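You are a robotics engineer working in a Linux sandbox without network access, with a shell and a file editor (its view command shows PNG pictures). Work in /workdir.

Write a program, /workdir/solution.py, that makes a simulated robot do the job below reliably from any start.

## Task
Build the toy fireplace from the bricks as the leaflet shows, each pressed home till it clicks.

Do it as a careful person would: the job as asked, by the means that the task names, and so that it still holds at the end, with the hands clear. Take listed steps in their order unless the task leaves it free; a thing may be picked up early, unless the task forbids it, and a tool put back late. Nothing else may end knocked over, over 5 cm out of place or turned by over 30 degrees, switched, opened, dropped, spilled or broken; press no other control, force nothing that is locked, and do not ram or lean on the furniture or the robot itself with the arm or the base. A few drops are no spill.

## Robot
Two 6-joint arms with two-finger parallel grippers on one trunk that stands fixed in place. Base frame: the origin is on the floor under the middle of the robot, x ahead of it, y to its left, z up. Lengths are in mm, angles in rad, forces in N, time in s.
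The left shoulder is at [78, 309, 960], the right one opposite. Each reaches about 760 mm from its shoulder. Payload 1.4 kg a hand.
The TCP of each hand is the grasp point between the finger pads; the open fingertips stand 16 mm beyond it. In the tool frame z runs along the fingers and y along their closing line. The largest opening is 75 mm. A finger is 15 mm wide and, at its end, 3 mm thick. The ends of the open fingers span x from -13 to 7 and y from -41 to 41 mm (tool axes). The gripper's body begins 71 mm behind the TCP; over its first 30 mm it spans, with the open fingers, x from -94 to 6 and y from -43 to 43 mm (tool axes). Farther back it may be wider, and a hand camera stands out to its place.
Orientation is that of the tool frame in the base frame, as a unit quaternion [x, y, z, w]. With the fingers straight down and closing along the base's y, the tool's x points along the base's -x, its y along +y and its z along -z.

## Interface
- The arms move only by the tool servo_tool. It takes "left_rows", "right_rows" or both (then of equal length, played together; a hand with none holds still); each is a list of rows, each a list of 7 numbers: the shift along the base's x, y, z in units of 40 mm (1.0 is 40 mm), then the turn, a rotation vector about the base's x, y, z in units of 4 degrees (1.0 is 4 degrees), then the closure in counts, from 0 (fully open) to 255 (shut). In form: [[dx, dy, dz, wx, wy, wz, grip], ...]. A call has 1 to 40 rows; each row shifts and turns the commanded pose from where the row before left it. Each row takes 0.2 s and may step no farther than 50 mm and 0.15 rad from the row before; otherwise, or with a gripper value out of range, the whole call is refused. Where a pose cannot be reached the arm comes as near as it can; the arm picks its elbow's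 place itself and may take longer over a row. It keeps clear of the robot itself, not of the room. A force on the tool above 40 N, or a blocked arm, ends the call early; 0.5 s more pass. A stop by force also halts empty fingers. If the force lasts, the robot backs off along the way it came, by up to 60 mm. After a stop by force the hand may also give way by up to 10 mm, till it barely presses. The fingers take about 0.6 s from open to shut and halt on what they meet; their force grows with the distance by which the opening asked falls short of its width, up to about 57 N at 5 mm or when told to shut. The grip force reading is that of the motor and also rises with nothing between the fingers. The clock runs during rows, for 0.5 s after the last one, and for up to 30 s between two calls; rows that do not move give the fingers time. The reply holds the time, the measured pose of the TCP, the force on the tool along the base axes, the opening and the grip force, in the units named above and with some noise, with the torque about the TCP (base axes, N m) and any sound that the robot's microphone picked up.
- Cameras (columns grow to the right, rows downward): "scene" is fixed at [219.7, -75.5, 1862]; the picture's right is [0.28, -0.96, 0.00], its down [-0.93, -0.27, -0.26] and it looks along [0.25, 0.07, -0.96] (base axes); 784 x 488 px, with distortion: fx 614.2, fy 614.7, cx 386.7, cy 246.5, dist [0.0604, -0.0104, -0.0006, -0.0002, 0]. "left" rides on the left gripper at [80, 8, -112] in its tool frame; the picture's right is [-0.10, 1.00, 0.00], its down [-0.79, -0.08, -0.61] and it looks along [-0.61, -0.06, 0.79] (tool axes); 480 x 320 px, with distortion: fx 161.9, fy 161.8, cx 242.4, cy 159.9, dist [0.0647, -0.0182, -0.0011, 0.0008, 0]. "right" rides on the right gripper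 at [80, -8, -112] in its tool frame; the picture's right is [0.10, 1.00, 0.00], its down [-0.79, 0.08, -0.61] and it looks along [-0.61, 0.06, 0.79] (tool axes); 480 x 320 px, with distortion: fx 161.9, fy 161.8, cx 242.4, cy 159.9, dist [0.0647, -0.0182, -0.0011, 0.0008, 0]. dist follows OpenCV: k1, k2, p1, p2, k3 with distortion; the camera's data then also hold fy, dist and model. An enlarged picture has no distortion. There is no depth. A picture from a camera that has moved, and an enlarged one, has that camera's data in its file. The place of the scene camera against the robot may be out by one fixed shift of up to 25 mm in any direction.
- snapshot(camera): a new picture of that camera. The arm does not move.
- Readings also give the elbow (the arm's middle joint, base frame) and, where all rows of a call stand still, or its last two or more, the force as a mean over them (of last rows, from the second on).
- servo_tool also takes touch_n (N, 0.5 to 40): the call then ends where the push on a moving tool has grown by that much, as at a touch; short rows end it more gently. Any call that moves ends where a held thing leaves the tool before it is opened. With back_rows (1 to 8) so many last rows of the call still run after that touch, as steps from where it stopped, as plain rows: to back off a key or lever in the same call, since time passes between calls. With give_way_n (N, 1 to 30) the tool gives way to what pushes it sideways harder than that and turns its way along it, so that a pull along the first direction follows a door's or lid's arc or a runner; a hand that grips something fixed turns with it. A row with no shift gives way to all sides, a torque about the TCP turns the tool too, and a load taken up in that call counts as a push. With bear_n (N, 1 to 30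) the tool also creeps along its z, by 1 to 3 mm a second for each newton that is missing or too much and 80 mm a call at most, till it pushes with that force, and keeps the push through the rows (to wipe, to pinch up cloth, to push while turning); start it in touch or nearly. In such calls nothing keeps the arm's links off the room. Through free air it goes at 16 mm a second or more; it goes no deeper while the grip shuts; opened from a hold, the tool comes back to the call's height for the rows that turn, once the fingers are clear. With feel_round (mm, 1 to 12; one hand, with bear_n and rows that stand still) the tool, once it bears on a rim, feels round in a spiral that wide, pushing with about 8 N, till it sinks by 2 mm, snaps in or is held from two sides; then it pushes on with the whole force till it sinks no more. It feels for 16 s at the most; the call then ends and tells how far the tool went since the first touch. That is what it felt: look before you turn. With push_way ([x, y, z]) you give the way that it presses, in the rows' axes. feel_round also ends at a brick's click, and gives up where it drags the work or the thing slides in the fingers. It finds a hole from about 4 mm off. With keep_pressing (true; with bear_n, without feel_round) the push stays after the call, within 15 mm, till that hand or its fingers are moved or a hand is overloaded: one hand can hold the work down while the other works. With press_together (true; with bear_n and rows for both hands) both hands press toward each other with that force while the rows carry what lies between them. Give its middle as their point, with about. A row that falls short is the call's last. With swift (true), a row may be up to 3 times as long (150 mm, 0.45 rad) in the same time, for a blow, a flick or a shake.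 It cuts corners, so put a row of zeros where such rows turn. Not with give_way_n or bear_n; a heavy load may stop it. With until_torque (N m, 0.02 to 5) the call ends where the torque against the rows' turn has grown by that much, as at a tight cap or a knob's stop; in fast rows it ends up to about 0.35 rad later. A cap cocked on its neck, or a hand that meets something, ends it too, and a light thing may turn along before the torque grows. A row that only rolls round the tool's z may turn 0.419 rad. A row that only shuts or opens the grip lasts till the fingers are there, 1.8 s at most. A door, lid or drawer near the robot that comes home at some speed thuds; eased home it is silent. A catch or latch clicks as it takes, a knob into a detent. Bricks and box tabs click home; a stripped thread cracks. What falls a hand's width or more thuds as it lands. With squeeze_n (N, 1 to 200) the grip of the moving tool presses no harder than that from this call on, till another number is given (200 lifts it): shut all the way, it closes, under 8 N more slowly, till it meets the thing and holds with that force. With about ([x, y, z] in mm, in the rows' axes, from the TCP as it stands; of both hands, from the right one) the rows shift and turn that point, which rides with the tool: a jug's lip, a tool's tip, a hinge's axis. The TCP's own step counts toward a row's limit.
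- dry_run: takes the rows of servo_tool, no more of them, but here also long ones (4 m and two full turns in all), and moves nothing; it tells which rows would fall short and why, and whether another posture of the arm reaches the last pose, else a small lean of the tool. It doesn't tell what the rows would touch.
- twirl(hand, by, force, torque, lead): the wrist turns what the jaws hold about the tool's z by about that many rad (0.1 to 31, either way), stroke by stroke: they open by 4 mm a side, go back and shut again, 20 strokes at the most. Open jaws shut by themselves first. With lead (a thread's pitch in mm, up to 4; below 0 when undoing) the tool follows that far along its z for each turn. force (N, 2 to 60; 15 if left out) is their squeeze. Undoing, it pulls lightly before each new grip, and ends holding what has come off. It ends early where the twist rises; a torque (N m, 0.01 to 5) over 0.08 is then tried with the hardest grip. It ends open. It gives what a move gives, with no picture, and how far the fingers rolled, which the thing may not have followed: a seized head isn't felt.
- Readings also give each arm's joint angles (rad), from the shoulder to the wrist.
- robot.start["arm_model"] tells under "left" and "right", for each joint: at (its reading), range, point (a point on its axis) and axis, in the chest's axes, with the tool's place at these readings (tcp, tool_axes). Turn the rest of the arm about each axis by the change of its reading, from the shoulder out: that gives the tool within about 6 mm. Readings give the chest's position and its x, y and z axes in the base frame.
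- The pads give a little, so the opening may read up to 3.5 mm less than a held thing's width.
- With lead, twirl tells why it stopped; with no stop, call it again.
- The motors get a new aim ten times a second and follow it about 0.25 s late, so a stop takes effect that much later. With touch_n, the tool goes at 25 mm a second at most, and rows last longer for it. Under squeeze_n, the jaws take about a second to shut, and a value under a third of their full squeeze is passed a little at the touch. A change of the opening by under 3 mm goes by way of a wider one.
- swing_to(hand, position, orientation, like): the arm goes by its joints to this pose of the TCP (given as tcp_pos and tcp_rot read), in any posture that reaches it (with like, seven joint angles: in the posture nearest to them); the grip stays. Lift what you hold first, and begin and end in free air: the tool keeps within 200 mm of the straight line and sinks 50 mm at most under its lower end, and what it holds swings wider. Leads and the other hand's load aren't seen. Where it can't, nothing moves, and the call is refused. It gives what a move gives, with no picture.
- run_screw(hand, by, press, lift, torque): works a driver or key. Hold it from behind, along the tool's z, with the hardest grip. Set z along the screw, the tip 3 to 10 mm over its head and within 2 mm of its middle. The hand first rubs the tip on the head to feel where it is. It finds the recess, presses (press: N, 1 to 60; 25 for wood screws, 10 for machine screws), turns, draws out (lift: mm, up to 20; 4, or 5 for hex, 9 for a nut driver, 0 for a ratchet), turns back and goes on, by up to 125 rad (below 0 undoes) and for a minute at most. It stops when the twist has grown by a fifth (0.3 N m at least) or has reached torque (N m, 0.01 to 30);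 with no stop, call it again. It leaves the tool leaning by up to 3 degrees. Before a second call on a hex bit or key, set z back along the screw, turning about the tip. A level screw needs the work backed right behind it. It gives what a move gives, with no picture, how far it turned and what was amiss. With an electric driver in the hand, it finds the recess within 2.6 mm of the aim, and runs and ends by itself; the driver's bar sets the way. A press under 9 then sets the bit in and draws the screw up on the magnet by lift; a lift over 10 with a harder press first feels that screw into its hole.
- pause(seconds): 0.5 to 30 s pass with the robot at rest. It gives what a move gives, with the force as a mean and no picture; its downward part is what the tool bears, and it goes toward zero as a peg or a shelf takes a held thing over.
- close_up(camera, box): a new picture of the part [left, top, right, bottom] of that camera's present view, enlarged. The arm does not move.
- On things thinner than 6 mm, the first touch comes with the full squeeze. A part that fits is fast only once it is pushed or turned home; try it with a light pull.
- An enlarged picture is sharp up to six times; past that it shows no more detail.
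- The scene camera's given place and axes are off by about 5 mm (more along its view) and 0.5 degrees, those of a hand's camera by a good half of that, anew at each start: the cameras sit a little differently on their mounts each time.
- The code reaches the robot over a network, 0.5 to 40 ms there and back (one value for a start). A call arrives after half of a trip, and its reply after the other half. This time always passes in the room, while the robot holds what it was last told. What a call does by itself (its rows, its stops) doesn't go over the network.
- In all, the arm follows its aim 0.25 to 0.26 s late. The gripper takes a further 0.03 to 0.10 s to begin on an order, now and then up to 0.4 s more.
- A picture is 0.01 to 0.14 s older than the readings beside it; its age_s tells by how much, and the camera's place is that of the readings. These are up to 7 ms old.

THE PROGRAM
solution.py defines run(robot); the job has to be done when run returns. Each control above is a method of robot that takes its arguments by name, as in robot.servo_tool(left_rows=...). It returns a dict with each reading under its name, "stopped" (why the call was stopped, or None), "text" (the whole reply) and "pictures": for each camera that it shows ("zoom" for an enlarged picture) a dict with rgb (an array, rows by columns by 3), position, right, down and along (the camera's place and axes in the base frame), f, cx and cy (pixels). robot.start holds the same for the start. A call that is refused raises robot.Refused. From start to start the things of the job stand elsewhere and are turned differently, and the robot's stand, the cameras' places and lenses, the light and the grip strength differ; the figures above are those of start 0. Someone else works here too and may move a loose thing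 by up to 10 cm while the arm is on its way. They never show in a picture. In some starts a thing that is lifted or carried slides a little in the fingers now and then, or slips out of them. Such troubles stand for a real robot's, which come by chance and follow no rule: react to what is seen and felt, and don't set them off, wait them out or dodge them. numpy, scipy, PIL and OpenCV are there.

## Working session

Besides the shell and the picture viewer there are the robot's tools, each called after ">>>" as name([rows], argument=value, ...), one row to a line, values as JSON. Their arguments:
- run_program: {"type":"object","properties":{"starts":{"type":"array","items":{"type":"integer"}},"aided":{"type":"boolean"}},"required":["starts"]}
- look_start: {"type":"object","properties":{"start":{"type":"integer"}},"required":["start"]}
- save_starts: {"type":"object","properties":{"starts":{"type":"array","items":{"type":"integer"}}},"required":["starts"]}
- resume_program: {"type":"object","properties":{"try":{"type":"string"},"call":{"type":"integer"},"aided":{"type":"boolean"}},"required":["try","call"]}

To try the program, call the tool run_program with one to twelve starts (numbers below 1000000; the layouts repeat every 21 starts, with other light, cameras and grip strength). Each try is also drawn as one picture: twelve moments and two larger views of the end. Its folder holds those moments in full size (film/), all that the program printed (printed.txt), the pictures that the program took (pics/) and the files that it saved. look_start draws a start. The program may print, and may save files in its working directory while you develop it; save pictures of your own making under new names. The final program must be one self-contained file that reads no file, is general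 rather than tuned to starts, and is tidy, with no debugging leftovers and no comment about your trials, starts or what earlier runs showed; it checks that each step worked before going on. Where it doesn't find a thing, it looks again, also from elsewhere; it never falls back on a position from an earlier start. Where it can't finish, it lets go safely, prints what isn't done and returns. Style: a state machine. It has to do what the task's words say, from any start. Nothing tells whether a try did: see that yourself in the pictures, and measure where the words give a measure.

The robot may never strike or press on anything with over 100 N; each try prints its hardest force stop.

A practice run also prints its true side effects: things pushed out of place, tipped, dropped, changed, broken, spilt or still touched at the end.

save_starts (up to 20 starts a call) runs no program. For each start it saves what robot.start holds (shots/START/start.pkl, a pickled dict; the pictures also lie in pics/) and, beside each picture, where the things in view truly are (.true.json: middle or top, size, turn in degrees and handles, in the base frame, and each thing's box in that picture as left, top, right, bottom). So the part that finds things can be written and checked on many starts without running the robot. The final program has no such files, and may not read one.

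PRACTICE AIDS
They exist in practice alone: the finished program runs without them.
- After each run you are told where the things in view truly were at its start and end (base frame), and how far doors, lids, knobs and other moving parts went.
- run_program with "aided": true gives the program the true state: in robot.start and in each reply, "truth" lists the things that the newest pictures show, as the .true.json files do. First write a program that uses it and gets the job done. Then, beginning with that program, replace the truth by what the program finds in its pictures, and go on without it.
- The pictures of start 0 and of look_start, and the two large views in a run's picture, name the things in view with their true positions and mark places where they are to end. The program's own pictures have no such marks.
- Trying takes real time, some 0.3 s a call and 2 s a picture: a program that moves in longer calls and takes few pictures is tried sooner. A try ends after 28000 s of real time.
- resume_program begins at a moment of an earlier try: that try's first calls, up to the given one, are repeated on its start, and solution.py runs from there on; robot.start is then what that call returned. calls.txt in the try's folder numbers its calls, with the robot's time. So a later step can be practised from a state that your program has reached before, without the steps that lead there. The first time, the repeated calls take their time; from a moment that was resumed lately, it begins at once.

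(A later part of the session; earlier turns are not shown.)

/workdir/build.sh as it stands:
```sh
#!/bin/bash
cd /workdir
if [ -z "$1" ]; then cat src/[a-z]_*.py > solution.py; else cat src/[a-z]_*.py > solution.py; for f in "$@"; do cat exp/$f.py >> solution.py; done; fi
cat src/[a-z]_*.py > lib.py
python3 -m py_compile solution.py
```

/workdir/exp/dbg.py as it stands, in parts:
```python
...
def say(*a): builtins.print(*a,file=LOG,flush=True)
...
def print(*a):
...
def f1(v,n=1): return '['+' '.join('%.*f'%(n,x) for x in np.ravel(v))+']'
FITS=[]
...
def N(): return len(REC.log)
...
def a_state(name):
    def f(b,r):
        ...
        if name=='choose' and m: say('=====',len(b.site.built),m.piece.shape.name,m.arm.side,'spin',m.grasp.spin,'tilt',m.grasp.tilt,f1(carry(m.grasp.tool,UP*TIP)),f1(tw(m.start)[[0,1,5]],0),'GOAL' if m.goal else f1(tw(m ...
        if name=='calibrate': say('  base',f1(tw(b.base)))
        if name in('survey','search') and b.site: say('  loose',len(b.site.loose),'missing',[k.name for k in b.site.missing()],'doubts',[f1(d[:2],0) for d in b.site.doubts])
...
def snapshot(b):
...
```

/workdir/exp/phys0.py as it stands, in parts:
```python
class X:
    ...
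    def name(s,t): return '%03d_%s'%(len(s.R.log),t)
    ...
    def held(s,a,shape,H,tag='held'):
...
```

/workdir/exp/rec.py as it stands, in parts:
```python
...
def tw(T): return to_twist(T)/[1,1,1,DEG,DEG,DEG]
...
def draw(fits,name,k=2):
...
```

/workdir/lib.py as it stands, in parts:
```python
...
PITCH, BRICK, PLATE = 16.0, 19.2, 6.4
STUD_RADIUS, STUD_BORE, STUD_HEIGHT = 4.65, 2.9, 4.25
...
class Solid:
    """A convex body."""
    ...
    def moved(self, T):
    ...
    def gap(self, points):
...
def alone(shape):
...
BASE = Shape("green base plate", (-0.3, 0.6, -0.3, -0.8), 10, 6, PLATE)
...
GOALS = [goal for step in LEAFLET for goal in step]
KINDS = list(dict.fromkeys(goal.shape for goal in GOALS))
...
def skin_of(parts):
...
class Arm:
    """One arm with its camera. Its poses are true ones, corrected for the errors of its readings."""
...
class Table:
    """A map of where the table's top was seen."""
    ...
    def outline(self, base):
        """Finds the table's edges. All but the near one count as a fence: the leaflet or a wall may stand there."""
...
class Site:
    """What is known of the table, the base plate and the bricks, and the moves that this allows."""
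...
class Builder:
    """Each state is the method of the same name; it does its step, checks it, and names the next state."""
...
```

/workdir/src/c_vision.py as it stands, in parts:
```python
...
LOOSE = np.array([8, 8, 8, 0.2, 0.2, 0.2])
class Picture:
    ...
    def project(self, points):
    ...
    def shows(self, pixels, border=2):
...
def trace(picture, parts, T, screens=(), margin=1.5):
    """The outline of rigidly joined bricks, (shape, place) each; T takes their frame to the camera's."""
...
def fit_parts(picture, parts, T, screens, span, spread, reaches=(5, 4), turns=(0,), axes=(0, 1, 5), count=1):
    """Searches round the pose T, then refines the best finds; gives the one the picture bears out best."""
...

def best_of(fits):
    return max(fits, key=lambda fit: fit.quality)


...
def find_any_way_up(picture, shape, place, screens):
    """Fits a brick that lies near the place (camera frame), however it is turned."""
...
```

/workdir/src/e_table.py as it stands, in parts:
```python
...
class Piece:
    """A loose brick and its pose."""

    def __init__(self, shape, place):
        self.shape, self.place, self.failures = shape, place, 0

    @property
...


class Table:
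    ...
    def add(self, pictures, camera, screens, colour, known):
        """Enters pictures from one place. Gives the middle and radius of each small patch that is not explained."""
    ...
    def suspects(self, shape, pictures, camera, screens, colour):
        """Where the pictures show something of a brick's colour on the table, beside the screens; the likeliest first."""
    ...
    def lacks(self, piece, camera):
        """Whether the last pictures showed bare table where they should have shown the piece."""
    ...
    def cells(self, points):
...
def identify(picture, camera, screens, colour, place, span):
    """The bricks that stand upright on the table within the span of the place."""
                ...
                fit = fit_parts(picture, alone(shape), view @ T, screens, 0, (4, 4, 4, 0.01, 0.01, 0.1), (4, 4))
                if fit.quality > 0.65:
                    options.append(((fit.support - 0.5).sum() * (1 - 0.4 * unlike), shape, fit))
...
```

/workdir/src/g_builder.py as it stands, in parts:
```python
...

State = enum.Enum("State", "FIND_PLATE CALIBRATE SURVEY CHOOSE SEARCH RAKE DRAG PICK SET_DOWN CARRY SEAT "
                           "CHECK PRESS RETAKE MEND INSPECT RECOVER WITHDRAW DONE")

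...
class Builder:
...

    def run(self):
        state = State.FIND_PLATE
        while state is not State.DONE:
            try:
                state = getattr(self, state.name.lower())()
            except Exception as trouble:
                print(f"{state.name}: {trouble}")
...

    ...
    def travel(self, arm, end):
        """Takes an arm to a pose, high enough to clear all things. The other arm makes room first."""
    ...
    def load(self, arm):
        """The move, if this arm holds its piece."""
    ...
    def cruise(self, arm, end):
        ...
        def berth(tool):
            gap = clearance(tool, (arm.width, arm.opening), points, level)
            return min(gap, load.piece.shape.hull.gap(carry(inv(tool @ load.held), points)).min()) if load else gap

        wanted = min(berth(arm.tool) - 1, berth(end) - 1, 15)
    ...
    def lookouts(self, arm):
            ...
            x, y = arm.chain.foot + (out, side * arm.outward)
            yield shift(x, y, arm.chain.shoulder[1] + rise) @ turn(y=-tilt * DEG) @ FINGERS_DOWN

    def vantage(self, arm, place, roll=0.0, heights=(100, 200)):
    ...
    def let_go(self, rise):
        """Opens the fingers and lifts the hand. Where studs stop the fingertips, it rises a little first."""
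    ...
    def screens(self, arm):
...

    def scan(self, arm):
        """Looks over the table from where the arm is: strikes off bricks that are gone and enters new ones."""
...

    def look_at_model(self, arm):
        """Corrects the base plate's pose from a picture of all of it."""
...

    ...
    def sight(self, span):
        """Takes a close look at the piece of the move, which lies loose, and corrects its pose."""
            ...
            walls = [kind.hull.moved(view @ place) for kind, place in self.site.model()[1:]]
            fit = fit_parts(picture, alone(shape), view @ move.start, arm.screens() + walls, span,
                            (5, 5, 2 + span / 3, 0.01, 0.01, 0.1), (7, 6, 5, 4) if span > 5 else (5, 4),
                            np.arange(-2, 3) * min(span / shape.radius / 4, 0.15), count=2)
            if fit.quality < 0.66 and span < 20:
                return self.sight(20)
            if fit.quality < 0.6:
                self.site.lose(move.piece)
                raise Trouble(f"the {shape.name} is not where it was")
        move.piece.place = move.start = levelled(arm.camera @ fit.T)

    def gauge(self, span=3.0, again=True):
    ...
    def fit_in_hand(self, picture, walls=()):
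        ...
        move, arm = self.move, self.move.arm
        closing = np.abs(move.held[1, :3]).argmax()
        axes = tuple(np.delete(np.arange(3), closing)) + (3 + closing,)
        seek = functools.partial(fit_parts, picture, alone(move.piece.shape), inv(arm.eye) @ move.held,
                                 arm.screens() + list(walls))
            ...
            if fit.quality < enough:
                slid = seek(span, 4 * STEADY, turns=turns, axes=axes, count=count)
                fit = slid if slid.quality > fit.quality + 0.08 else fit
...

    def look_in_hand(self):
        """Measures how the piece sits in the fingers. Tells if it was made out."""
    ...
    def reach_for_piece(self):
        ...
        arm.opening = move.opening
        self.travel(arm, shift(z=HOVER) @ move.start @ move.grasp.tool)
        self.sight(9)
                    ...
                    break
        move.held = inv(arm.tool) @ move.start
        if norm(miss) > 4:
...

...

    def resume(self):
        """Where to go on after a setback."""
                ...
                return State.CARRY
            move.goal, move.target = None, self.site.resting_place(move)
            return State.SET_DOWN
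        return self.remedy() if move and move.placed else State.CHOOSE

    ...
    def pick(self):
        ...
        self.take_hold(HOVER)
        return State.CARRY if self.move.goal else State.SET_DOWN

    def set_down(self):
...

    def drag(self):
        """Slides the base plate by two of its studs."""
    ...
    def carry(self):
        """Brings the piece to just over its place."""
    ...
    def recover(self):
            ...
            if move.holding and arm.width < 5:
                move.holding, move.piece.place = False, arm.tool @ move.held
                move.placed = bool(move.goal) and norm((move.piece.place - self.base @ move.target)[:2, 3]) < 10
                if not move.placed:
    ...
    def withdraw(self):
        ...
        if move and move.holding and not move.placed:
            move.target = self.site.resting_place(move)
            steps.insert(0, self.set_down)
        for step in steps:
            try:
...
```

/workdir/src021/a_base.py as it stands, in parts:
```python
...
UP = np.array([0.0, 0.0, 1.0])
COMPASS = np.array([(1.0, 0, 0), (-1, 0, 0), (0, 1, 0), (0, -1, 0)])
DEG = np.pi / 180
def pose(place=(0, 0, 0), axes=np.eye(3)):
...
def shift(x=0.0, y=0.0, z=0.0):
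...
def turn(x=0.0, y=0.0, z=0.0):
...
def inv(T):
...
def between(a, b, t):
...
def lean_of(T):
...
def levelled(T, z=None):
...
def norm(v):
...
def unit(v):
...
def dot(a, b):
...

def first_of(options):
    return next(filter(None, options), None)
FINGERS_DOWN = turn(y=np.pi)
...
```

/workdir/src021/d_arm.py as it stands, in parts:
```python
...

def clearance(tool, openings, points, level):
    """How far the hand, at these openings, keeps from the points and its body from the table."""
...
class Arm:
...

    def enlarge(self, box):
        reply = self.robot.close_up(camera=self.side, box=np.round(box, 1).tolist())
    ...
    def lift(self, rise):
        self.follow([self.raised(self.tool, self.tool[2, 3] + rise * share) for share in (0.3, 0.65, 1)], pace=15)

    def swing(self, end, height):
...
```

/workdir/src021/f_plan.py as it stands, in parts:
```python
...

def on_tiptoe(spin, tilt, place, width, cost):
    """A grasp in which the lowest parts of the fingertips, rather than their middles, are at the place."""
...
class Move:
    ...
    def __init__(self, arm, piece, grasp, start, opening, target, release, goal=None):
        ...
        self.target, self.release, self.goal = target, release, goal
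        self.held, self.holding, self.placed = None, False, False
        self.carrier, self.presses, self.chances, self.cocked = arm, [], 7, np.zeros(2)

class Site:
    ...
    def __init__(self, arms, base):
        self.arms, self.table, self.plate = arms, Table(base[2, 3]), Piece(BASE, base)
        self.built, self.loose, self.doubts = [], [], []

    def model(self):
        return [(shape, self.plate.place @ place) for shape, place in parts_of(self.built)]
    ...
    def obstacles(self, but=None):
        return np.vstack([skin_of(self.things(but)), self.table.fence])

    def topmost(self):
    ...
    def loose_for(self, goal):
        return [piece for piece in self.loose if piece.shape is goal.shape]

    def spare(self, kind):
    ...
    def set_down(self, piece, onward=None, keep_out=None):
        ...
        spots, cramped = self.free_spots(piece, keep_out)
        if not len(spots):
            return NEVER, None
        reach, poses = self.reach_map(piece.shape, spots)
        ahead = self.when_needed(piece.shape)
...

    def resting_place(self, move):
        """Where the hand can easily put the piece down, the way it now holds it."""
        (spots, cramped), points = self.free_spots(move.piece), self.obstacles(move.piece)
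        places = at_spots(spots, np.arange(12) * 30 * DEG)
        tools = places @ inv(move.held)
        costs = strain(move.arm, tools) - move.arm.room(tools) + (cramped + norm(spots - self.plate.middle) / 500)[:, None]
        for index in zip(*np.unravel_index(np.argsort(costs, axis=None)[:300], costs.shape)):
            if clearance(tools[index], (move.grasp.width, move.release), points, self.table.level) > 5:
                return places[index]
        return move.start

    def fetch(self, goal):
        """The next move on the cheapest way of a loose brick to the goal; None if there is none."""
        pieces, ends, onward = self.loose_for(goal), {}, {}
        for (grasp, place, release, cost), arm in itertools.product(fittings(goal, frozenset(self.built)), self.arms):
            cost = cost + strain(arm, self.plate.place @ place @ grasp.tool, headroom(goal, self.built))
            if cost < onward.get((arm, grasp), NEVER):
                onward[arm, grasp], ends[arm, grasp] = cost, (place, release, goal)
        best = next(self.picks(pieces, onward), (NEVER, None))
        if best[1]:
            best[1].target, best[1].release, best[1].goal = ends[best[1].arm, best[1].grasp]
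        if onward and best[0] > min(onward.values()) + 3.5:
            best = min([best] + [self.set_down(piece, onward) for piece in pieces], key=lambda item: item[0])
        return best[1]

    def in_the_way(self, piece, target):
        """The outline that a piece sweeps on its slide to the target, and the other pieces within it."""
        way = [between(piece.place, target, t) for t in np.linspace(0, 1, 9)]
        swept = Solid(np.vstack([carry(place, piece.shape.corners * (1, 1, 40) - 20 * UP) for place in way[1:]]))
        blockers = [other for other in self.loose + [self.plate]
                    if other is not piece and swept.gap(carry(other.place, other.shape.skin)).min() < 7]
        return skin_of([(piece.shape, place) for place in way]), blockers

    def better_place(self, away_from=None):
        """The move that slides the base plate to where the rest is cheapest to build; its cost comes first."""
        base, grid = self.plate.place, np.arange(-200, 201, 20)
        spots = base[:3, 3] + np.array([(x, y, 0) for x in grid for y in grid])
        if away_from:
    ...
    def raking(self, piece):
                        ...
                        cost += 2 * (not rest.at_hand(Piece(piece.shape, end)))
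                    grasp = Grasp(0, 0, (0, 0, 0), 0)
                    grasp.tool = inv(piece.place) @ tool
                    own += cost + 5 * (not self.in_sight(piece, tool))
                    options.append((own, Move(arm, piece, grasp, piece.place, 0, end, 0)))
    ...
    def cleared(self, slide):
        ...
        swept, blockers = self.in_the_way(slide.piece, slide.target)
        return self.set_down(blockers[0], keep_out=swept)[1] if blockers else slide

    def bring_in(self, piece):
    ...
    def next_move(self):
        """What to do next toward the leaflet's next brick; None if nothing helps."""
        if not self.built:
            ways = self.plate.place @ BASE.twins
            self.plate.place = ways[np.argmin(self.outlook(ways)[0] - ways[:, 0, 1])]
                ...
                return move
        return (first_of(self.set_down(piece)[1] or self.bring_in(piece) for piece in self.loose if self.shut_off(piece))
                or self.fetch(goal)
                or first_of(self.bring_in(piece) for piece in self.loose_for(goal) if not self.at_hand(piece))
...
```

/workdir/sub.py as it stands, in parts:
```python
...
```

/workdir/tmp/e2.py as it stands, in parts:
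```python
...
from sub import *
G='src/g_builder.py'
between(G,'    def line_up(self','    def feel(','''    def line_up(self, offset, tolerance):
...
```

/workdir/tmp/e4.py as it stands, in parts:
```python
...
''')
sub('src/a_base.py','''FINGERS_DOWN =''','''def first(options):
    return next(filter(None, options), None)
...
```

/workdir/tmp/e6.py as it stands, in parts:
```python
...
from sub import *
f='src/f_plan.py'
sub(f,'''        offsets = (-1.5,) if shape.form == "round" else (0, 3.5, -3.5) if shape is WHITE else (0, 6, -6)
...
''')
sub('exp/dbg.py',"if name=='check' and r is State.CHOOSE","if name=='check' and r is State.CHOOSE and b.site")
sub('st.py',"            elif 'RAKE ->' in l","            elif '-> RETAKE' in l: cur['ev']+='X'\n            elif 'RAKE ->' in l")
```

```bash
cd /workdir && ./py - <<'E'
from sub import *
f='src/a_base.py'
sub(f,'''def first_of(''','''def lowest(T, points):
    """The height of the lowest of the points, for one pose or several."""
    return (T[..., 2, :3] @ points.T).min(-1) + T[..., 2, 3]


def first_of(''')
f='src/c_vision.py'
sub(f,'''def best_of(fits):''','''def axes_across(direction):
    """The two shifts across a body's axis, the one nearest to the direction, and the turn about it (as in a twist)."""
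    axis = np.abs(direction[:3]).argmax()
    return tuple(np.delete(np.arange(3), axis)) + (3 + axis,)


def best_of(fits):''')
f='src/d_arm.py'
sub(f,'''def clearance(''','''def hand_corners(width):
    return np.vstack([solid.corners for solid in finger_solids(width)]
                     + [solid.corners * (1.06, 1.06, 1) for solid in (PALM, WRIST, BOOM)])


def backed_off(tool, rise):
    """The pose higher by the rise, by a way that takes neither finger toward what is between them."""
    way = UP - tool[:3, 1] * tool[2, 1]
    return pose(way * rise / max(way[2], 0.4)) @ tool


def clearance(''')
sub(f,'''        self.follow([self.raised(self.tool, self.tool[2, 3] + rise * share) for share in (0.3, 0.65, 1)], pace=15)
''','''        tool = self.tool
        way = [backed_off(tool, rise * share) for share in (0.3, 0.65, 1)]
        self.follow([step if self.room(step) > 0.05 else self.raised(tool, step[2, 3]) for step in way], pace=15)
''')
f='src/e_table.py'
sub(f,'''    """A loose brick and its pose."""

    def __init__(self, shape, place):
        self.shape, self.place, self.failures = shape, place, 0
''','''    """A loose brick and its pose. It is fallen unless it stands upright on the table."""

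    def __init__(self, shape, place, fallen=False):
        self.shape, self.place, self.fallen, self.failures = shape, place, fallen, 0
''')
sub(f,'if fit.quality > 0.65:','if fit.quality > 0.59:')
open(f,'a').write('''

def recognise(picture, camera, screens, kinds, place, level):
    """The brick of one of the kinds that lies at the place, whichever way up; None if there is none."""
    fits = {kind: find_any_way_up(picture, kind, carry(inv(camera), place), screens) for kind in kinds}
    shape, fit = max(fits.items(), key=lambda item: (item[1].support - 0.6).sum())
    T = camera @ fit.T
    ray, height = (T - camera)[:3, 3], lowest(T, shape.hull.corners) - level
    if fit.quality < 0.7 or len(fit.outline) < 0.7 * len(trace(picture, alone(shape), fit.T)) or height < -8:
        return None
    if height < 5.5:
        T = pose(-ray * height / ray[2]) @ T
    return Piece(shape, levelled(T, level)) if height < 5.5 and lean_of(T) < 6 * DEG else Piece(shape, T, fallen=True)
''')
f='src/f_plan.py'
sub(f,'''def on_tiptoe(''','''def freehand(tool, width, cost=0.0):
    """A grasp with any pose of the hand."""
    grasp = Grasp(0, 0, (0, 0, 0), width, cost)
    grasp.tool = tool
    return grasp


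def pinch_points(shape):
    """The middles, closing lines and widths at which the fingers get two opposite faces of a brick."""
    inside = lambda points: np.min([solid.gap(points) for solid in shape.solids], 0).max() < 0
    ends = np.clip(shape.half - 8, 0, None)
    for closing, (width, end) in zip((np.eye(4), turn(z=np.pi / 2)), zip(2 * shape.half[::-1], ends)):
        pads = np.c_[COMPASS[:, 0] * 2, np.full(4, width / 2 - 0.8), COMPASS[:, 1] * 2.5]
        for along, height in itertools.product({-end, 0, end}, {PLATE / 2, shape.height / 2, shape.height - PLATE / 2}):
            T = closing @ shift(along, 0, height)
            if width < WIDEST - 10 and inside(carry(T, np.vstack([pads, -pads]))):
                yield T, width
    for x, y, _ in shape.studs if shape.form in ("slope", "arch") else ():
        if inside(np.array([(x, y, 1)])):
            yield shift(x, y, (shape.height + STUD_HEIGHT) / 2) @ turn(x=np.pi / 2), shape.height + STUD_HEIGHT


@functools.lru_cache(None)
def holds_of(shape):
    """The ways to hold a brick from any side. Those in which the pads cover little of it cost more."""
    found, spots = [], np.array([(x, 0, z) for z in np.arange(TIP - 1, -10, -2) for x in np.arange(5.5, z - 23, -2)])
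    for (T, width), tilt, flip in itertools.product(pinch_points(shape), range(0, 360, 10), (0, np.pi)):
        tool = T @ turn(y=tilt * DEG) @ turn(z=flip) @ shift(z=2 - TIP)
        pads = [carry(tool, spots + (0, side * (width / 2 - STUD_HEIGHT - 0.5), 0)) for side in (-1, 1)]
        cover = min(np.sum(np.min([solid.gap(pad) for solid in shape.solids], 0) < 0) for pad in pads)
        if cover > 8 and carry(inv(tool), shape.corners)[:, 2].min() > -30:
            found.append(freehand(tool, width, 40 / cover + width / 40))
    return found


def settled(shape, downs):
    """How far from upright (rad) a brick comes to rest when it is let go with these directions of its own downward."""
    corners = shape.hull.corners - shape.middle
    for _ in range(50):
        pivots = corners[(downs @ corners.T).argmax(-1)]
        downs = unit(downs - 2 * DEG * unit(pivots - downs * dot(pivots, downs)[..., None]))
    return np.arccos(-downs[..., 2])


@functools.lru_cache(None)
def releases_of(shape, grasp):
    """The best attitudes in which a hand can leave a brick on the table, each after a cost for how it will lie."""
    tools = np.array([turn(x=lean * DEG) @ turn(y=-tilt * DEG) @ FINGERS_DOWN for tilt in range(-60, 71, 10)
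                      for lean in (0, 45, -45, 55, -55)[:5 if abs(tilt) < 30 else 1]])
    places = tools @ inv(grasp.tool)
    feet = lowest(places, shape.hull.corners)
    drops = np.clip(feet - lowest(tools, hand_corners(grasp.width + 12)) + 1, 0, None)
    places[:, :3, 3] = -places[:, :3, :3] @ shape.middle
    places[:, 2, 3] += drops - lowest(places, shape.hull.corners)
    downs = -places[:, 2, :3]
    rests = settled(shape, unit(downs + 0.1 * np.vstack([np.eye(3), -np.eye(3)])[:, None])).mean(0)
    costs = 8 * rests + 4 * np.abs(rests - np.arccos(-downs[:, 2].clip(-1, 1))) + drops / 3 + 3 * (1 + tools[:, 2, 2])
    return [(costs[k], places[k]) for k in np.argsort(costs) if drops[k] < 10][:6]


def on_tiptoe(''')
sub(f,'''        self.held, self.holding, self.placed = None, False, False
''','''        self.held, self.holding, self.placed, self.attitude = None, False, False, np.eye(4)
''')
sub(f,'''        return np.vstack([skin_of(self.things(but)), self.table.fence])
''','''        fence = self.table.fence
        if but and but.fallen:
            fence = fence[norm(fence - but.middle) > 60]
        return np.vstack([skin_of(self.things(but)), fence])

    def first_hit(self, eye, spot):
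        """Where a brick would lie, on the model or on the table, that the eye sees in front of a spot of the table."""
        line = eye + np.outer(np.linspace(0, 1, 100), spot - eye)
        inside = np.any([shape.hull.gap(carry(inv(place), line)) < 0 for shape, place in self.model()], 0)
        height = line[inside, 2].max(initial=spot[2]) + 11
        return line[np.abs(line[:, 2] - height).argmin()]
''')
sub(f,'''        return [piece for piece in self.loose if piece.shape is goal.shape]
''','''        return [piece for piece in self.loose if piece.shape is goal.shape and not piece.fallen]
''')
between(f,'    def resting_place','    def fetch','''    def resting_place(self, move):
        """Where the hand can easily put the piece down, the way it holds it; None if there is no such place."""
        (spots, cramped), points = self.free_spots(move.piece), self.obstacles(move.piece)
        places = at_spots(spots, np.arange(12) * 30 * DEG) @ move.attitude
        tools = places @ inv(move.held)
        cramped += np.abs(norm(spots[:, :2] - move.arm.chain.foot) - 420) / 200 + 40 / self.table.inset[self.table.cells(spots)]
        costs = strain(move.arm, tools) + cramped[:, None] + self.dice.uniform(0, 1, 12)
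        for index in zip(*np.unravel_index(np.argsort(costs, axis=None)[:200], costs.shape)):
            if costs[index] < NEVER and clearance(tools[index], (move.grasp.width, move.release), points, -NEVER) > 5:
                return places[index]
        return None

    def righting(self, piece):
        """The move that leaves a fallen brick nearest to upright, or else at a handier place; None if it cannot be held."""
        start = min(piece.place @ piece.shape.twins, key=lambda twin: abs(twin[2, 1]))
        points, level, options = self.obstacles(piece), self.table.level, []
        for grasp in holds_of(piece.shape):
            tool = start @ grasp.tool
            if tool[2, 2] > -0.6 or abs(tool[2, 1]) > 0.65:
                continue
            opening = first_of(width for width in np.minimum(grasp.width + np.array([18, 10]), WIDEST)
                               if lowest(tool, hand_corners(width)) > level + 1
                               and clearance(tool, (grasp.width, width), points, level) > 1.5)
            for arm in self.arms if opening else ():
                cost = strain(arm, np.array([tool, backed_off(tool, HOVER)]), 0).sum() + grasp.cost + 3 * abs(tool[2, 1])
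                cost += blindness(piece.shape, start, tool, self.model()) + (opening < grasp.width + 11)
                for later, attitude in releases_of(piece.shape, grasp) if cost < NEVER else ():
                    move = Move(arm, piece, grasp, start, opening, None, min(grasp.width + 12, WIDEST))
                    move.held, move.attitude = inv(grasp.tool), attitude
                    options.append((cost + later, move))
        for _, move in sorted(options, key=lambda option: option[0]):
            move.target = self.resting_place(move)
            if move.target is not None:
                return move
        return None

''')
sub(f,'''        self.built, self.loose, self.doubts = [], [], []
''','''        self.built, self.loose, self.doubts = [], [], []
        self.dice = np.random.default_rng(1)
''')
sub(f,'''        swept = Solid(np.vstack([carry(place, piece.shape.corners * (1, 1, 40) - 20 * UP) for place in way[1:]]))
''','''        swept = Solid(np.vstack([carry(place, piece.shape.corners) + rise * UP for place in way[1:] for rise in (-99, 99)]))
''')
sub(f,'''                    grasp = Grasp(0, 0, (0, 0, 0), 0)
                    grasp.tool = inv(piece.place) @ tool
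''','''                    grasp = freehand(inv(piece.place) @ tool, 0)
''')
sub(f,'''        return self.set_down(blockers[0], keep_out=swept)[1] if blockers else slide
''','''        return self.set_down(blockers[0], keep_out=swept)[1] if blockers else slide
''')
sub(f,'''        if not len(spots):
            return NEVER, None
        reach, poses''','''        if piece.fallen or not len(spots):
            return NEVER, None
        reach, poses''')
sub(f,'''        if not self.built:
            ways =''','''        fallen = [piece for piece in self.loose if piece.fallen]
        move = first_of(map(self.righting, fallen)) or first_of(map(self.bring_in, fallen))
        if move:
            return move
        if not self.built:
            ways =''')
sub(f,'''        return (first_of(self.set_down(piece)[1] or self.bring_in(piece) for piece in self.loose if self.shut_off(piece))
''','''        hemmed_in = (piece for piece in self.loose if not piece.fallen and self.shut_off(piece))
        return (first_of(self.set_down(piece)[1] or self.bring_in(piece) for piece in hemmed_in)
''')
f='src/g_builder.py'
sub(f,'''PICK SET_DOWN CARRY SEAT "
                           "CHECK''','''PICK SET_DOWN TUMBLE CARRY "
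                           "SEAT CHECK''')
sub(f,'''            return min(gap, load.piece.shape.hull.gap(carry(inv(tool @ load.held), points)).min()) if load else gap
''','''            if not load:
                return gap
            hull = load.piece.shape.hull.moved(tool @ load.held)
            return min(gap, hull.gap(points).min(), hull.corners[:, 2].min() - level)
''')
sub(f,'''            yield shift(x, y, arm.chain.shoulder[1] + rise) @ turn(y=-tilt * DEG) @ FINGERS_DOWN
''','''            roll = self.dice.uniform(-0.4, 0.4) if self.setbacks > 4.5 else 0
            yield shift(x, y, arm.chain.shoulder[1] + rise) @ turn(y=-tilt * DEG) @ turn(z=roll) @ FINGERS_DOWN
''')
between(f,'    def scan(','    def look_at_model','''    def known(self, arm):
        """The hand's parts and all known things, in the frame of its camera."""
        return arm.screens() + [shape.hull.moved(inv(arm.camera) @ place) for shape, place in self.site.things()]

    def scan(self, arm):
        """Looks over the table from where the arm is: strikes off bricks that are gone and enters new ones."""
        site, camera, (w, h) = self.site, arm.camera, arm.view.size
        pictures = [arm.enlarge((left, 0, left + 0.53 * w, 0.53 * h)) for left in (0, 0.47 * w)]
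        patches = site.table.add(pictures, camera, arm.screens(), arm.table_colour, site.things())
        site.loose = [piece for piece in site.loose if not site.table.lacks(piece, camera)]
        for middle, radius in patches:
            if arm.sees(middle, radius) and radius < 90:
                picture = arm.look_at(middle, radius + 32)
                for piece in identify(picture, camera, self.known(arm), arm.table_colour, middle, radius + 25):
                    site.enter(piece)
            site.doubt(middle)
        for kind in site.missing() if site.table.inset.any() else ():
            self.seek_fallen(arm, pictures, kind)

    def seek_fallen(self, arm, pictures, kind):
        """Looks closely at what has a missing brick's colour: the brick may lie there any way up."""
        site, camera = self.site, arm.camera
        alike = [shape.hull.moved(inv(camera) @ place) for shape, place in site.things()
                 if shape is not BASE and (place[2, 3] < site.table.level + 3 or norm(shape.colour - kind.colour) < 0.8)]
        spots = site.table.suspects(kind, pictures, camera, arm.screens() + alike, arm.table_colour)
        places = [site.first_hit(camera[:3, 3], spot) for spot in spots]
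        for place in [place for place in places if arm.sees(place, kind.radius)][:3 + int(self.setbacks / 3)]:
            kinds = [other for other in site.missing() if (other.colour == kind.colour).all()]
            if kind in kinds:
                picture = arm.look_at(place, 1.4 * max(other.radius for other in kinds) + 25)
                piece = recognise(picture, camera, self.known(arm), kinds, place, site.table.level)
                if piece:
                    site.enter(piece)

''')
sub(f,'''            fit = fit_parts(picture, alone(shape), view @ move.start, arm.screens() + walls, span,
                            (5, 5, 2 + span / 3, 0.01, 0.01, 0.1), (7, 6, 5, 4) if span > 5 else (5, 4),
                            np.arange(-2, 3) * min(span / shape.radius / 4, 0.15), count=2)
            if fit.quality < 0.66 and span < 20:
                return self.sight(20)
            if fit.quality < 0.6:
                self.site.lose(move.piece)
                raise Trouble(f"the {shape.name} is not where it was")
        move.piece.place = move.start = levelled(arm.camera @ fit.T)
''','''            spread = LOOSE / 2 if move.piece.fallen else (5, 5, 2 + span / 3, 0.01, 0.01, 0.1)
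            fit = fit_parts(picture, alone(shape), view @ move.start, arm.screens() + walls, span, spread,
                            (7, 6, 5, 4) if span > 5 else (5, 4), np.arange(-2, 3) * min(span / shape.radius / 4, 0.15),
                            axes_across(move.start[2]), count=2)
            if fit.quality < 0.64 and span < 20:
                return self.sight(20)
            if fit.quality < 0.55:
                self.site.lose(move.piece)
                raise Trouble(f"the {shape.name} is not where it was")
        move.piece.place = move.start = arm.camera @ fit.T if move.piece.fallen else levelled(arm.camera @ fit.T)
''')
sub(f,'''        closing = np.abs(move.held[1, :3]).argmax()
        axes = tuple(np.delete(np.arange(3), closing)) + (3 + closing,)
''','')
sub(f,'turns=turns, axes=axes, count','turns=turns, axes=axes_across(move.held[1]), count')
between(f,'        self.travel(arm, shift(z=HOVER) @ move.start @ move.grasp.tool)','        move.held = inv(arm.tool) @ move.start','''        self.travel(arm, backed_off(move.start @ move.grasp.tool, HOVER))
        self.sight(9)
        tip = carry(move.start @ move.grasp.tool, UP * TIP)
        above = carry(move.start, move.piece.shape.hull.corners)[:, 2].max() + 4 - tip[2]
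        leeway = np.array([1.6, min(1.6, (move.opening - move.grasp.width) / 3), 1 + move.piece.shape.height / 40])
        for rise, slack in ((above, (1.5, 1.2, 3)), (0, 1)):
            for attempt in range(5):
                arm.follow([backed_off(move.start @ move.grasp.tool, rise)], pace=8)
                self.sight(3)
                miss = (inv(backed_off(move.start @ move.grasp.tool, rise)) @ arm.tool)[:3, 3]
                if (np.abs(miss) < leeway * slack * (1 + attempt / 5)).all():
                    break
''')
sub(f,'''            move.goal, move.target = None, self.site.resting_place(move)
            return State.SET_DOWN
''','''            return self.put_back()
''')
sub(f,'''    def resume(self):''','''    def put_back(self):
        move, place = self.move, self.site.resting_place(self.move)
        move.goal, move.target = None, move.start if place is None else place
        return State.TUMBLE if move.piece.fallen else State.SET_DOWN

    def resume(self):''')
sub(f,'''            move.target = self.site.resting_place(move)
            steps.insert(0, self.set_down)
''','''            steps.insert(0, lambda: self.step(self.put_back()))
''')
sub(f,'''                state = getattr(self, state.name.lower())()
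''','''                state = self.step(state)
''')
sub(f,'''    def run(self):
        state''','''    def step(self, state):
        return getattr(self, state.name.lower())()

    def run(self):
        state''')
sub(f,'''        return State.CARRY if self.move.goal else State.SET_DOWN
''','''        return State.CARRY if self.move.goal else State.TUMBLE if self.move.piece.fallen else State.SET_DOWN
''')
sub(f,'''    def drag(self):''','''    def tumble(self):
        """Sets a fallen brick down turned toward upright. It tips the rest of the way, and is then looked for anew."""
        move, arm = self.move, self.move.arm
        tool = move.target @ move.grasp.tool
        self.travel(arm, shift(z=HOVER) @ tool)
        self.look_in_hand()
        corners = np.vstack([carry(move.held, move.piece.shape.hull.corners), hand_corners(move.release)])
        arm.follow([shift(z=self.site.table.level + 1 - lowest(tool, corners)) @ tool], pace=8, free=False)
        move.piece.place = arm.tool @ move.held
        self.site.lose(move.piece)
        self.let_go(HOVER)
        return State.CHOOSE

    def drag(self):''')
sub(f,'''                move.holding, move.piece.place = False, arm.tool @ move.held
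''','''                move.holding, move.piece.place, move.chances = False, arm.tool @ move.held, 1
''')
sub('src/d_arm.py','''    def enlarge(self''','''    def sees(self, place, radius):
        """Whether the camera has all round the place in view, and from high enough."""
        camera = self.camera
        ray, rim = place - camera[:3, 3], carry(inv(camera), place + radius * COMPASS)
        return norm(ray[:2]) < -1.3 * ray[2] and self.view.shows(self.view.project(rim), 14).all()

    def enlarge(self''')
E
./build.sh; cat tmp/pl3.py
```

```text
import sys; sys.path.insert(0,'/workdir')
from dev import *
import collections
D={}
for s in (2,3,12,13,16,19):
    st,L=load(f'012_start{s}'); A,B,V,st=survey(f'012_start{s}') if not os.path.exists(f'/workdir/tmp/AB{s}.pkl') else (*pickle.load(open(f'/workdir/tmp/AB{s}.pkl','rb')),0,0)
    pickle.dump((A,B),open(f'/workdir/tmp/AB{s}.pkl','wb'))
    D[s]=A,B,pickle.load(open(f'/workdir/tmp/site{s}.pkl','rb'))
verbose=len(sys.argv)>3
for seed in range(int(sys.argv[1]),int(sys.argv[2])):
    r=np.random.default_rng(seed); s=list(D)[seed%6]; A,B,(top,ps)=D[s]
    P=np.array([p[:2,3] for k,p in ps]); H=ConvexHull(P)
    B2=shift(*r.uniform(-50,50,2))@B@turn(z=r.uniform(-.6,.6))
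    site=Site(list(A.values()),B2); site.table.top=top.copy(); site.table.outline(B)
    for g in GOALS:
        while True:
            xy=r.uniform(P.min(0),P.max(0))
            if (H.equations@np.r_[xy,1]).max()>0: continue
            T=shift(*xy,site.table.level)@turn(z=r.uniform(-4,4))
            if cKDTree(site.obstacles()[:,:2]).query(carry(T,g.shape.skin)[:,:2])[0].min()>22: break
        site.loose.append(Piece(g.shape,T))
    c=collections.Counter(); t0=time.time(); tm=0
    for i in range(70):
        if len(site.built)==19: break
        t=time.time(); m=site.next_move(); tm=max(tm,time.time()-t)
        if m is None:
            g=site.outlook(site.plate.place[None])[1]; print('  NONE',g.shape.name,[tw(p.place)[[0,1,5]].round() for p in site.loose if p.shape is g.shape],tw(site.plate.place)[[0,1,5]].round()); site.built.append(g); site.loose.remove(site.loose_for(g)[0]); continue
        kind='drag' if m.piece is site.plate else 'place' if m.goal else 'relay' if m.grasp.width else 'rake'
        c[kind+('' if m.grasp.firm else '*')+('!' if kind=='drag' and site.built else '')]+=1
        if verbose: print('  %-5s %-20s %-5s spin %d tilt %d'%(kind,m.piece.shape.name,m.arm.side,m.grasp.spin,m.grasp.tilt),tw(m.start)[[0,1,5]].round(),'' if m.goal else tw(m.target)[[0,1,5]].round(),'%.1fs'%(time.time()-t))
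        if m.goal: site.loose.remove(m.piece); site.built.append(m.goal)
        else: m.piece.place=m.target
    print(seed,s,tw(B2)[[0,1,5]].round(),dict(c),'%.0fs max %.1f'%(time.time()-t0,tm),flush=True)
```

```bash
cd /workdir && cat >> dev.py <<'E'
@functools.lru_cache(None)
def snaps(run):
    return pickle.load(open(f'/workdir/runs/{run}/log.pkl','rb'))[0],pickle.load(open(f'/workdir/runs/{run}/snap.pkl','rb'))[0]
def site_of(st,S):
    A=[Arm(types.SimpleNamespace(start=st),h,[]) for h in ('right','left')]
    for a in A: a.errors,a.eye,a.table_colour,a.opening=S['arms'][a.side]
    s=Site(A,S['plate']); s.table=Table(S['level']); s.table.top=np.unpackbits(S['top']).reshape(s.table.top.shape); s.table.outline(S['plate'])
    s.built=[GOALS[k] for k in S['built']]; s.loose=[Piece(KINDS[k],p,lean_of(p)>.01 or p[2,3]>S['level']+5) for k,p in S['loose']]
    return s
E
cat > tmp/t1.py <<'E'
from dev import *
runs=[r.split('/')[-1] for r in sorted(glob.glob('/workdir/runs/02[01]_*')+glob.glob('/workdir/runs/019_*')) if not r.endswith('29')]
def fall(shape,T,level):
    c=shape.hull.corners-shape.middle; mid=carry(T,shape.middle); R=T[:3,:3]
    for step in [1]*200+[.1]*30:
        w=c@R.T; p=w[w[:,2].argmin()]; R=turn(*unit(np.cross(p,UP))*step*DEG)[:3,:3]@R
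    T=pose(mid-R@shape.middle,R); T=shift(z=level-lowest(T,shape.hull.corners))@T
    return T
for seed in range(int(sys.argv[1]),int(sys.argv[2])):
    r=np.random.default_rng(seed); run=runs[r.integers(len(runs))]; st,SN=snaps(run)
    shape=KINDS[seed%10]
    c=[S for n,S in SN if len(S['built'])<19 and GOALS[len(S['built'])].shape is shape and len(S['built'])+len(S['loose'])==19]
    if not c: continue
    site=site_of(st,c[r.integers(len(c))]); L=site.table.level
    ps=[p for p in site.loose if p.shape is shape]
    if not ps: continue
    piece=ps[0]; site.loose.remove(piece); tree=cKDTree(site.obstacles()[:,:2])
    while True:
        xy=(piece.middle+r.uniform(0,1)*(site.plate.middle-piece.middle))[:2]+r.normal(0,50,2)
        T=fall(shape,pose(np.r_[xy,L],Rotation.random(random_state=r).as_matrix()),L)
        if lean_of(T)>.3 and site.table.inset[site.table.cells(T[:3,3])]>12 and tree.query(carry(T,shape.skin)[:,:2])[0].min()>3 and BASE.hull.gap(carry(inv(site.plate.place),np.r_[xy,L+3]))>0: break
    piece=Piece(shape,T,True); site.loose.append(piece); out=['%d'%round(lean_of(T)/DEG)]; t=time.time()
    for k in range(8):
        m=site.righting(piece) or site.bring_in(piece)
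        if m is None: out.append('NONE %s'%tw(piece.place)[:2].round()); break
        if m.piece is not piece or not m.grasp.width:
            m.piece.place=m.target; out.append('rake' if m.piece is piece else 'other'); continue
        a,b=m.start@m.grasp.tool,m.target@m.grasp.tool
        piece.place=fall(shape,m.target,L)
        out.append('(%s w%.0f %.0f>%.0f%s @%.0f h%.0f) %d'%(m.arm.side[0],m.grasp.width,180-lean_of(a)/DEG,180-lean_of(b)/DEG,'s' if abs(b[2,1])>.1 else '',lean_of(m.target)/DEG,lowest(m.target,shape.hull.corners)-L,round(lean_of(piece.place)/DEG)))
        if lean_of(piece.place)<.1: break
    print(seed,shape.name[:10],*out,'%.0fs'%(time.time()-t),flush=True)
E
./py - <<'E'
from dev import *
for k in KINDS:
    t=time.time(); print(k.name,len(list(pinch_points(k))),len(holds_of(k)),time.time()-t)
E
(./py tmp/t1.py 0 30 > tmp/o1 2>&1 & timeout 500 ./py tmp/t1.py 30 60 > tmp/o2 2>&1; wait); cat tmp/o1 tmp/o2
```

```text
black 1x4 brick 12 748 0.14976143836975098
orange sloped brick 13 936 0.16968035697937012
beige 2x3 plate 6 432 0.07629036903381348
red 2x2 brick 18 1296 0.19475126266479492
white arch 11 488 0.16675710678100586
white 1x2 brick 12 864 0.11533093452453613
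brown 2x4 plate 6 396 0.057084083557128906
grey sloped brick 13 936 0.12615585327148438
grey 2x2 brick 18 1296 0.17778968811035156
yellow round brick 6 432 0.062433719635009766
0 black 1x4  90 (r w63 30>40 @20 h1) 0 0s
1 orange slo 138 (r w32 48>40 @50 h0) 0 1s
2 beige 2x3  180 (r w32 40>50 @90 h0) 90 (r w32 30>40 @20 h0) 0 1s
3 red 2x2 br 180 (r w32 40>40 @100 h0) 90 (r w32 50>40 @0 h0) 0 2s
4 white arch 180 (r w32 50>60 @70 h0) 0 0s
6 brown 2x4  90 (l w64 0>40 @50 h0) 0 0s
7 grey slope 90 (r w32 10>40 @40 h0) 0 1s
8 grey 2x2 b 90 (r w32 0>50 @40 h0) 0 1s
10 black 1x4  83 (r w63 33>40 @10 h0) 0 0s
11 orange slo 138 (r w32 48>40 @50 h0) 0 0s
12 beige 2x3  90 (l w48 40>40 @10 h0) 0 0s
13 red 2x2 br 90 (r w32 20>40 @30 h0) 0 1s
14 white arch 180 (r w32 50>60 @70 h0) 0 0s
15 white 1x2  180 (r w16 20>40 @120 h0) 127 (r w16 27>50 @50 h7) 0 2s
16 brown 2x4  180 (l w32 40>60 @80 h0) 0 1s
18 grey 2x2 b 180 (r w32 40>40 @100 h0) 90 (r w32 10>40 @40 h0) 0 3s
19 yellow rou 90 (r w15 10>10 @90 h0) 90 (r w15 40>40 @10 h0) 0 1s
20 black 1x4  180 (r w15 40>50 @90 h0) 90 (r w15 20>40 @30 h0) 0 1s
21 orange slo 138 (l w32 38>50 @50 h0) 0 0s
22 beige 2x3  180 (r w32 40>50 @90 h0) 90 (r w32 30>40 @20 h0) 0 0s
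23 red 2x2 br 90 (r w32 50>40 @0 h0) 0 0s
24 white arch 70 (r w23 44>56s @35 h0) 0 0s
25 white 1x2  90 (r w32 40>40 @10 h0) 0 0s
27 grey slope 90 (r w32 50>30 @10 h0) 0 0s
29 yellow rou 90 (r w15 12>10 @90 h0) 90 (r w15 20>40 @30 h0) 0 1s
30 black 1x4  90 (r w63 30>40 @20 h0) 0 0s
31 orange slo 90 (r w32 10>40 @40 h0) 0 1s
32 beige 2x3  90 (r w48 40>30 @20 h0) 0 0s
33 red 2x2 br 180 (r w32 20>50 @110 h0) 90 (r w32 40>40 @10 h0) 0 2s
34 white arch 128 (r w23 42>56s @35 h0) 0 0s
35 white 1x2  90 (r w16 50>40 @0 h0) 0 1s
36 brown 2x4  180 (l w64 40>50 @90 h3) 90 (l w64 0>40 @50 h0) 0 1s
37 grey slope 90 (r w32 30>40 @20 h0) 0 1s
38 grey 2x2 b 127 rake (r w32 7>30 @90 h0) 90 (r w32 40>40 @10 h0) 0 4s
39 yellow rou 90 (l w15 30>40 @20 h0) 0 0s
40 black 1x4  180 (l w15 40>50 @90 h0) 90 (l w15 0>50 @40 h0) 0 1s
41 orange slo 90 (r w32 50>30 @10 h0) 0 0s
42 beige 2x3  143 (r w48 43>40 @60 h0) 0 0s
43 red 2x2 br 180 (r w32 40>40 @100 h0) 90 (r w32 40>40 @10 h0) 0 2s
45 white 1x2  90 (r w32 20>20 @90 h0) 90 (r w32 30>40 @20 h0) 0 0s
46 brown 2x4  180 (l w32 40>60 @80 h0) 0 0s
47 grey slope 138 (r w32 48>40 @50 h0) 0 1s
48 grey 2x2 b 180 (r w32 30>40 @110 h0) 90 (r w32 30>40 @20 h0) 0 2s
49 yellow rou 90 (r w15 21>40 @30 h0) 0 0s
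50 black 1x4  103 (r w63 7>20 @90 h0) 90 (r w63 10>40 @40 h0) 51 (r w63 1>40 @10 h0) 0 1s
51 orange slo 139 (r w32 49>40 @50 h0) 0 0s
52 beige 2x3  180 (r w48 40>50 @90 h1) 90 (r w48 10>40 @40 h0) 0 1s
54 white arch 180 (r w32 50>60 @70 h0) 0 0s
55 white 1x2  90 (l w16 30>40 @20 h0) 0 1s
56 brown 2x4  90 (r w64 40>30 @20 h1) 0 0s
57 grey slope 90 (r w32 50>30 @10 h0) 0 0s
58 grey 2x2 b 90 (r w32 50>40 @0 h0) 0 1s
59 yellow rou 90 (r w15 30>30 @90 h0) 90 (r w15 10>10 @90 h0) 90 (r w15 0>0 @90 h0) 90 (r w15 40>40 @10 h0) 0 1s
```

```bash
cd /workdir && ./py - <<'E'
from sub import *
sub('src/f_plan.py','blindness(piece.shape, start, tool, self.model())','blindness(piece.shape, start, tool, self.things(piece))')
open('exp/dbg.py','a').write('''
_find_any=find_any_way_up; ANY=[]
def find_any_way_up(*a):
    f=_find_any(*a); ANY.append(f); del FITS[:]; return f
_recognise=recognise
def recognise(p,cam,sc,kinds,place,level):
    del ANY[:]; r=_recognise(p,cam,sc,kinds,place,level); draw([best_of(ANY)],'%04d_any'%N(),2)
    say('    ',N(),'any',[k.name for k in kinds],f1(place,0),f1([f.quality for f in ANY],2),'h %.1f'%(lowest(cam@best_of(ANY).T,kinds[0].hull.corners)-level),*([r.shape.name,f1(r.middle),'lean %.0f'%(lean_of(r.place)/DEG),r.fallen] if r else [])); return r
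''')
sub('exp/dbg.py',"""        if name=='calibrate'""","""        if name=='choose' and m and m.piece.fallen: say('   fallen: w %.0f tool %.0f>%.0f piece %.0f>%.0f'%(m.grasp.width,180-lean_of(m.start@m.grasp.tool)/DEG,180-lean_of(m.target@m.grasp.tool)/DEG,lean_of(m.start)/DEG,lean_of(m.target)/DEG))
        if name=='calibrate'""")
E
cat > exp/floor.py <<'E'
FLOOR=[]; ROUNDS=[0]
_spare=Site.spare
Site.spare=lambda s,k: min(_spare(s,k)+FLOOR.count(k),max(0,_spare(s,k)))
_search=Builder.search
def search(b):
    r=_search(b)
    if r is State.SURVEY:
        FLOOR.extend(b.site.missing()); say('FLOOR',[k.name for k in FLOOR]); b.setbacks=0; return State.CHOOSE
    return r
Builder.search=search
_choose=Builder.choose
def choose(b):
    b.setbacks=min(b.setbacks,3)
    if not b.site.missing() and not any(p.fallen for p in b.site.loose): raise Stop
    return _choose(b)
Builder.choose=choose
CFG['calls']=700
E
./build.sh rec dbg cfg floor; head -3 runs/022_start29/calls.txt; sed -n 250,257p runs/022_start29/calls.txt | cut -c1-150
```

```text
1 3.2 s servo_tool
2 5.7 s servo_tool
3 5.8 s close_up
250 377.3 s servo_tool
251 380.1 s servo_tool
252 381.6 s servo_tool
253 383.4 s servo_tool
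254 388.9 s servo_tool
255 392.8 s servo_tool
256 392.8 s close_up
257 392.8 s close_up
```

>>> resume_program(try="022_start4", call=264, aided=true)

```text
start 4: the program crashed; ended at 398 s after 0 calls; force stops 1, the hardest at 49 N; side effects: toy fireplace on the floor; picture: runs/023_start4/film.png
truly, at the start (base frame, mm): green base plate middle [402.0, 6.0, 745.0], turned 176.0 degrees; black one-by-four brick middle [260.0, 360.0, 752.0], turned 132.0 degrees; black one-by-four brick middle [287.0, -416.0, 752.0], turned 55.0 degrees; orange two-by-two sloped brick middle [262.0, -335.0, 752.0], turned -6.0 degrees; beige two-by-three building plate middle [476.0, 154.0, 745.0], turned 92.0 degrees; beige two-by-three building plate middle [438.0, -117.0, 745.0], turned -73.0 degrees; red two-by-two brick middle [262.0, 171.0, 752.0], turned -134.0 degrees; red two-by-two brick middle [578.0, 263.0, 752.0], turned 104.0 degrees; red two-by-two brick middle [400.0, -246.0, 752.0], turned -154.0 degrees; white two-by-six arch brick middle [511.0, -244.0, 752.0], turned -171.0 degrees; white one-by-two brick middle [558.0, -74.0, 752.0], turned 167.0 degrees; white one-by-two brick middle [523.0, 220.0, 752.0], turned 51.0 degrees; brown two-by-four building plate middle [275.0, 432.0, 745.0], turned -11.0 degrees; brown two-by-four building plate middle [357.0, 225.0, 745.0], turned -61.0 degrees; grey two-by-two sloped brick middle [278.0, -68.0, 752.0], turned -97.0 degrees; grey two-by-two sloped brick middle [400.0, -357.0, 752.0], turned 125.0 degrees
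truly, at the end (base frame, mm): green base plate middle [402.0, 6.0, 745.0], turned 176.0 degrees; black one-by-four brick middle [374.0, -47.0, 756.0], turned 109.0 degrees; black one-by-four brick middle [344.0, -370.0, 752.0], turned 57.0 degrees; orange two-by-two sloped brick middle [273.0, -361.0, 746.0], turned 148.0 degrees; beige two-by-three building plate middle [476.0, 154.0, 745.0], turned 92.0 degrees; beige two-by-three building plate middle [425.0, -171.0, 745.0], turned -78.0 degrees; red two-by-two brick middle [96.0, 293.0, 12.0], turned -46.0 degrees; red two-by-two brick middle [583.0, 276.0, 752.0], turned -4.0 degrees; red two-by-two brick middle [642.0, 352.0, 756.0], turned -10.0 degrees; red two-by-two brick middle [408.0, -235.0, 756.0], turned -151.0 degrees; white two-by-six arch brick middle [551.0, -363.0, 752.0], turned -123.0 degrees; white one-by-two brick middle [568.0, -22.0, 748.0], turned 174.0 degrees; white one-by-two brick middle [509.0, 177.0, 748.0], turned -96.0 degrees; brown two-by-four building plate middle [491.0, -3.0, 753.0], turned -16.0 degrees; brown two-by-four building plate middle [357.0, 225.0, 745.0], turned -61.0 degrees; grey two-by-two sloped brick middle [256.0, -116.0, 746.0], turned -177.0 degrees
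Traceback (most recent call last):
  File "solution.py", line 2484, in run
    REC=Rec(robot); b=Builder(REC); t=time.time()
                      ~~~~~~~^^^^^
  File "solution.py", line 1701, in __init__
    self.arms = [Arm(robot, side, self.sounds) for side in ("right", "left")]
                 ~~~^^^^^^^^^^^^^^^^^^^^^^^^^^
  File "solution.py", line 720, in __init__
    first = start["pictures"][side]
            ~~~~~~~~~~~~~~~~~^^^^^^
KeyError: 'right'
```

```bash
cd /workdir && ./py - <<'E'
from sub import *
sub('exp/dbg.py','''    REC=Rec(robot); b=Builder(REC)''','''    REC=Rec(robot)
    if 'right' not in robot.start['pictures']:
        REC.start=dict(robot.start,pictures={h:robot.snapshot(camera=h)['pictures'][h] for h in ('left','right')})
        builtins.print(REC.start['arm_model']['right']['at'],REC.start['right_joint angles'])
        assert norm(np.array(REC.start['arm_model']['right']['at'])-REC.start['right_joint angles'])<.02
    b=Builder(REC)''')
E
./build.sh rec dbg cfg floor
```

```text
(no output)
```

>>> resume_program(try="022_start4", call=264, aided=true)

```text
start 4: the program crashed; ended at 398 s after 2 calls; force stops 0; side effects: toy fireplace on the floor; picture: runs/024_start4/film.png
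truly, at the start (base frame, mm): green base plate middle [402.0, 6.0, 745.0], turned 176.0 degrees; black one-by-four brick middle [260.0, 360.0, 752.0], turned 132.0 degrees; black one-by-four brick middle [287.0, -416.0, 752.0], turned 55.0 degrees; orange two-by-two sloped brick middle [262.0, -335.0, 752.0], turned -6.0 degrees; beige two-by-three building plate middle [476.0, 154.0, 745.0], turned 92.0 degrees; beige two-by-three building plate middle [438.0, -117.0, 745.0], turned -73.0 degrees; red two-by-two brick middle [262.0, 171.0, 752.0], turned -134.0 degrees; red two-by-two brick middle [578.0, 263.0, 752.0], turned 104.0 degrees; red two-by-two brick middle [400.0, -246.0, 752.0], turned -154.0 degrees; white two-by-six arch brick middle [511.0, -244.0, 752.0], turned -171.0 degrees; white one-by-two brick middle [558.0, -74.0, 752.0], turned 167.0 degrees; white one-by-two brick middle [523.0, 220.0, 752.0], turned 51.0 degrees; brown two-by-four building plate middle [275.0, 432.0, 745.0], turned -11.0 degrees; brown two-by-four building plate middle [357.0, 225.0, 745.0], turned -61.0 degrees; grey two-by-two sloped brick middle [278.0, -68.0, 752.0], turned -97.0 degrees; grey two-by-two sloped brick middle [400.0, -357.0, 752.0], turned 125.0 degrees
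truly, at the end (base frame, mm): green base plate middle [402.0, 6.0, 745.0], turned 176.0 degrees; black one-by-four brick middle [374.0, -47.0, 756.0], turned 109.0 degrees; black one-by-four brick middle [344.0, -370.0, 752.0], turned 57.0 degrees; orange two-by-two sloped brick middle [273.0, -361.0, 746.0], turned 148.0 degrees; beige two-by-three building plate middle [476.0, 154.0, 745.0], turned 92.0 degrees; beige two-by-three building plate middle [425.0, -171.0, 745.0], turned -78.0 degrees; red two-by-two brick middle [583.0, 276.0, 752.0], turned -4.0 degrees; red two-by-two brick middle [642.0, 352.0, 756.0], turned -10.0 degrees; red two-by-two brick middle [408.0, -235.0, 756.0], turned -151.0 degrees; white two-by-six arch brick middle [551.0, -363.0, 752.0], turned -123.0 degrees; white one-by-two brick middle [568.0, -22.0, 748.0], turned 174.0 degrees; white one-by-two brick middle [509.0, 177.0, 748.0], turned -96.0 degrees; brown two-by-four building plate middle [491.0, -3.0, 753.0], turned -16.0 degrees; brown two-by-four building plate middle [357.0, 225.0, 745.0], turned -61.0 degrees; grey two-by-two sloped brick middle [256.0, -116.0, 746.0], turned -177.0 degrees; grey two-by-two sloped brick middle [400.0, -357.0, 752.0], turned 125.0 degrees
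[-0.49306, 0.43738, 0.0, 1.39487, 1.30254, 1.57882, -0.49114] [-0.688, -0.007, 0.0, 1.923, 1.197, 1.609, -0.145]
Traceback (most recent call last):
  File "solution.py", line 2488, in run
    assert norm(np.array(REC.start['arm_model']['right']['at'])-REC.start['right_joint angles'])<.02
           ^^^^^^^^^^^^^^^^^^^^^^^^^^^^^^^^^^^^^^^^^^^^^^^^^^^^^^^^^^^^^^^^^^^^^^^^^^^^^^^^^^^^^^^^^
AssertionError
```

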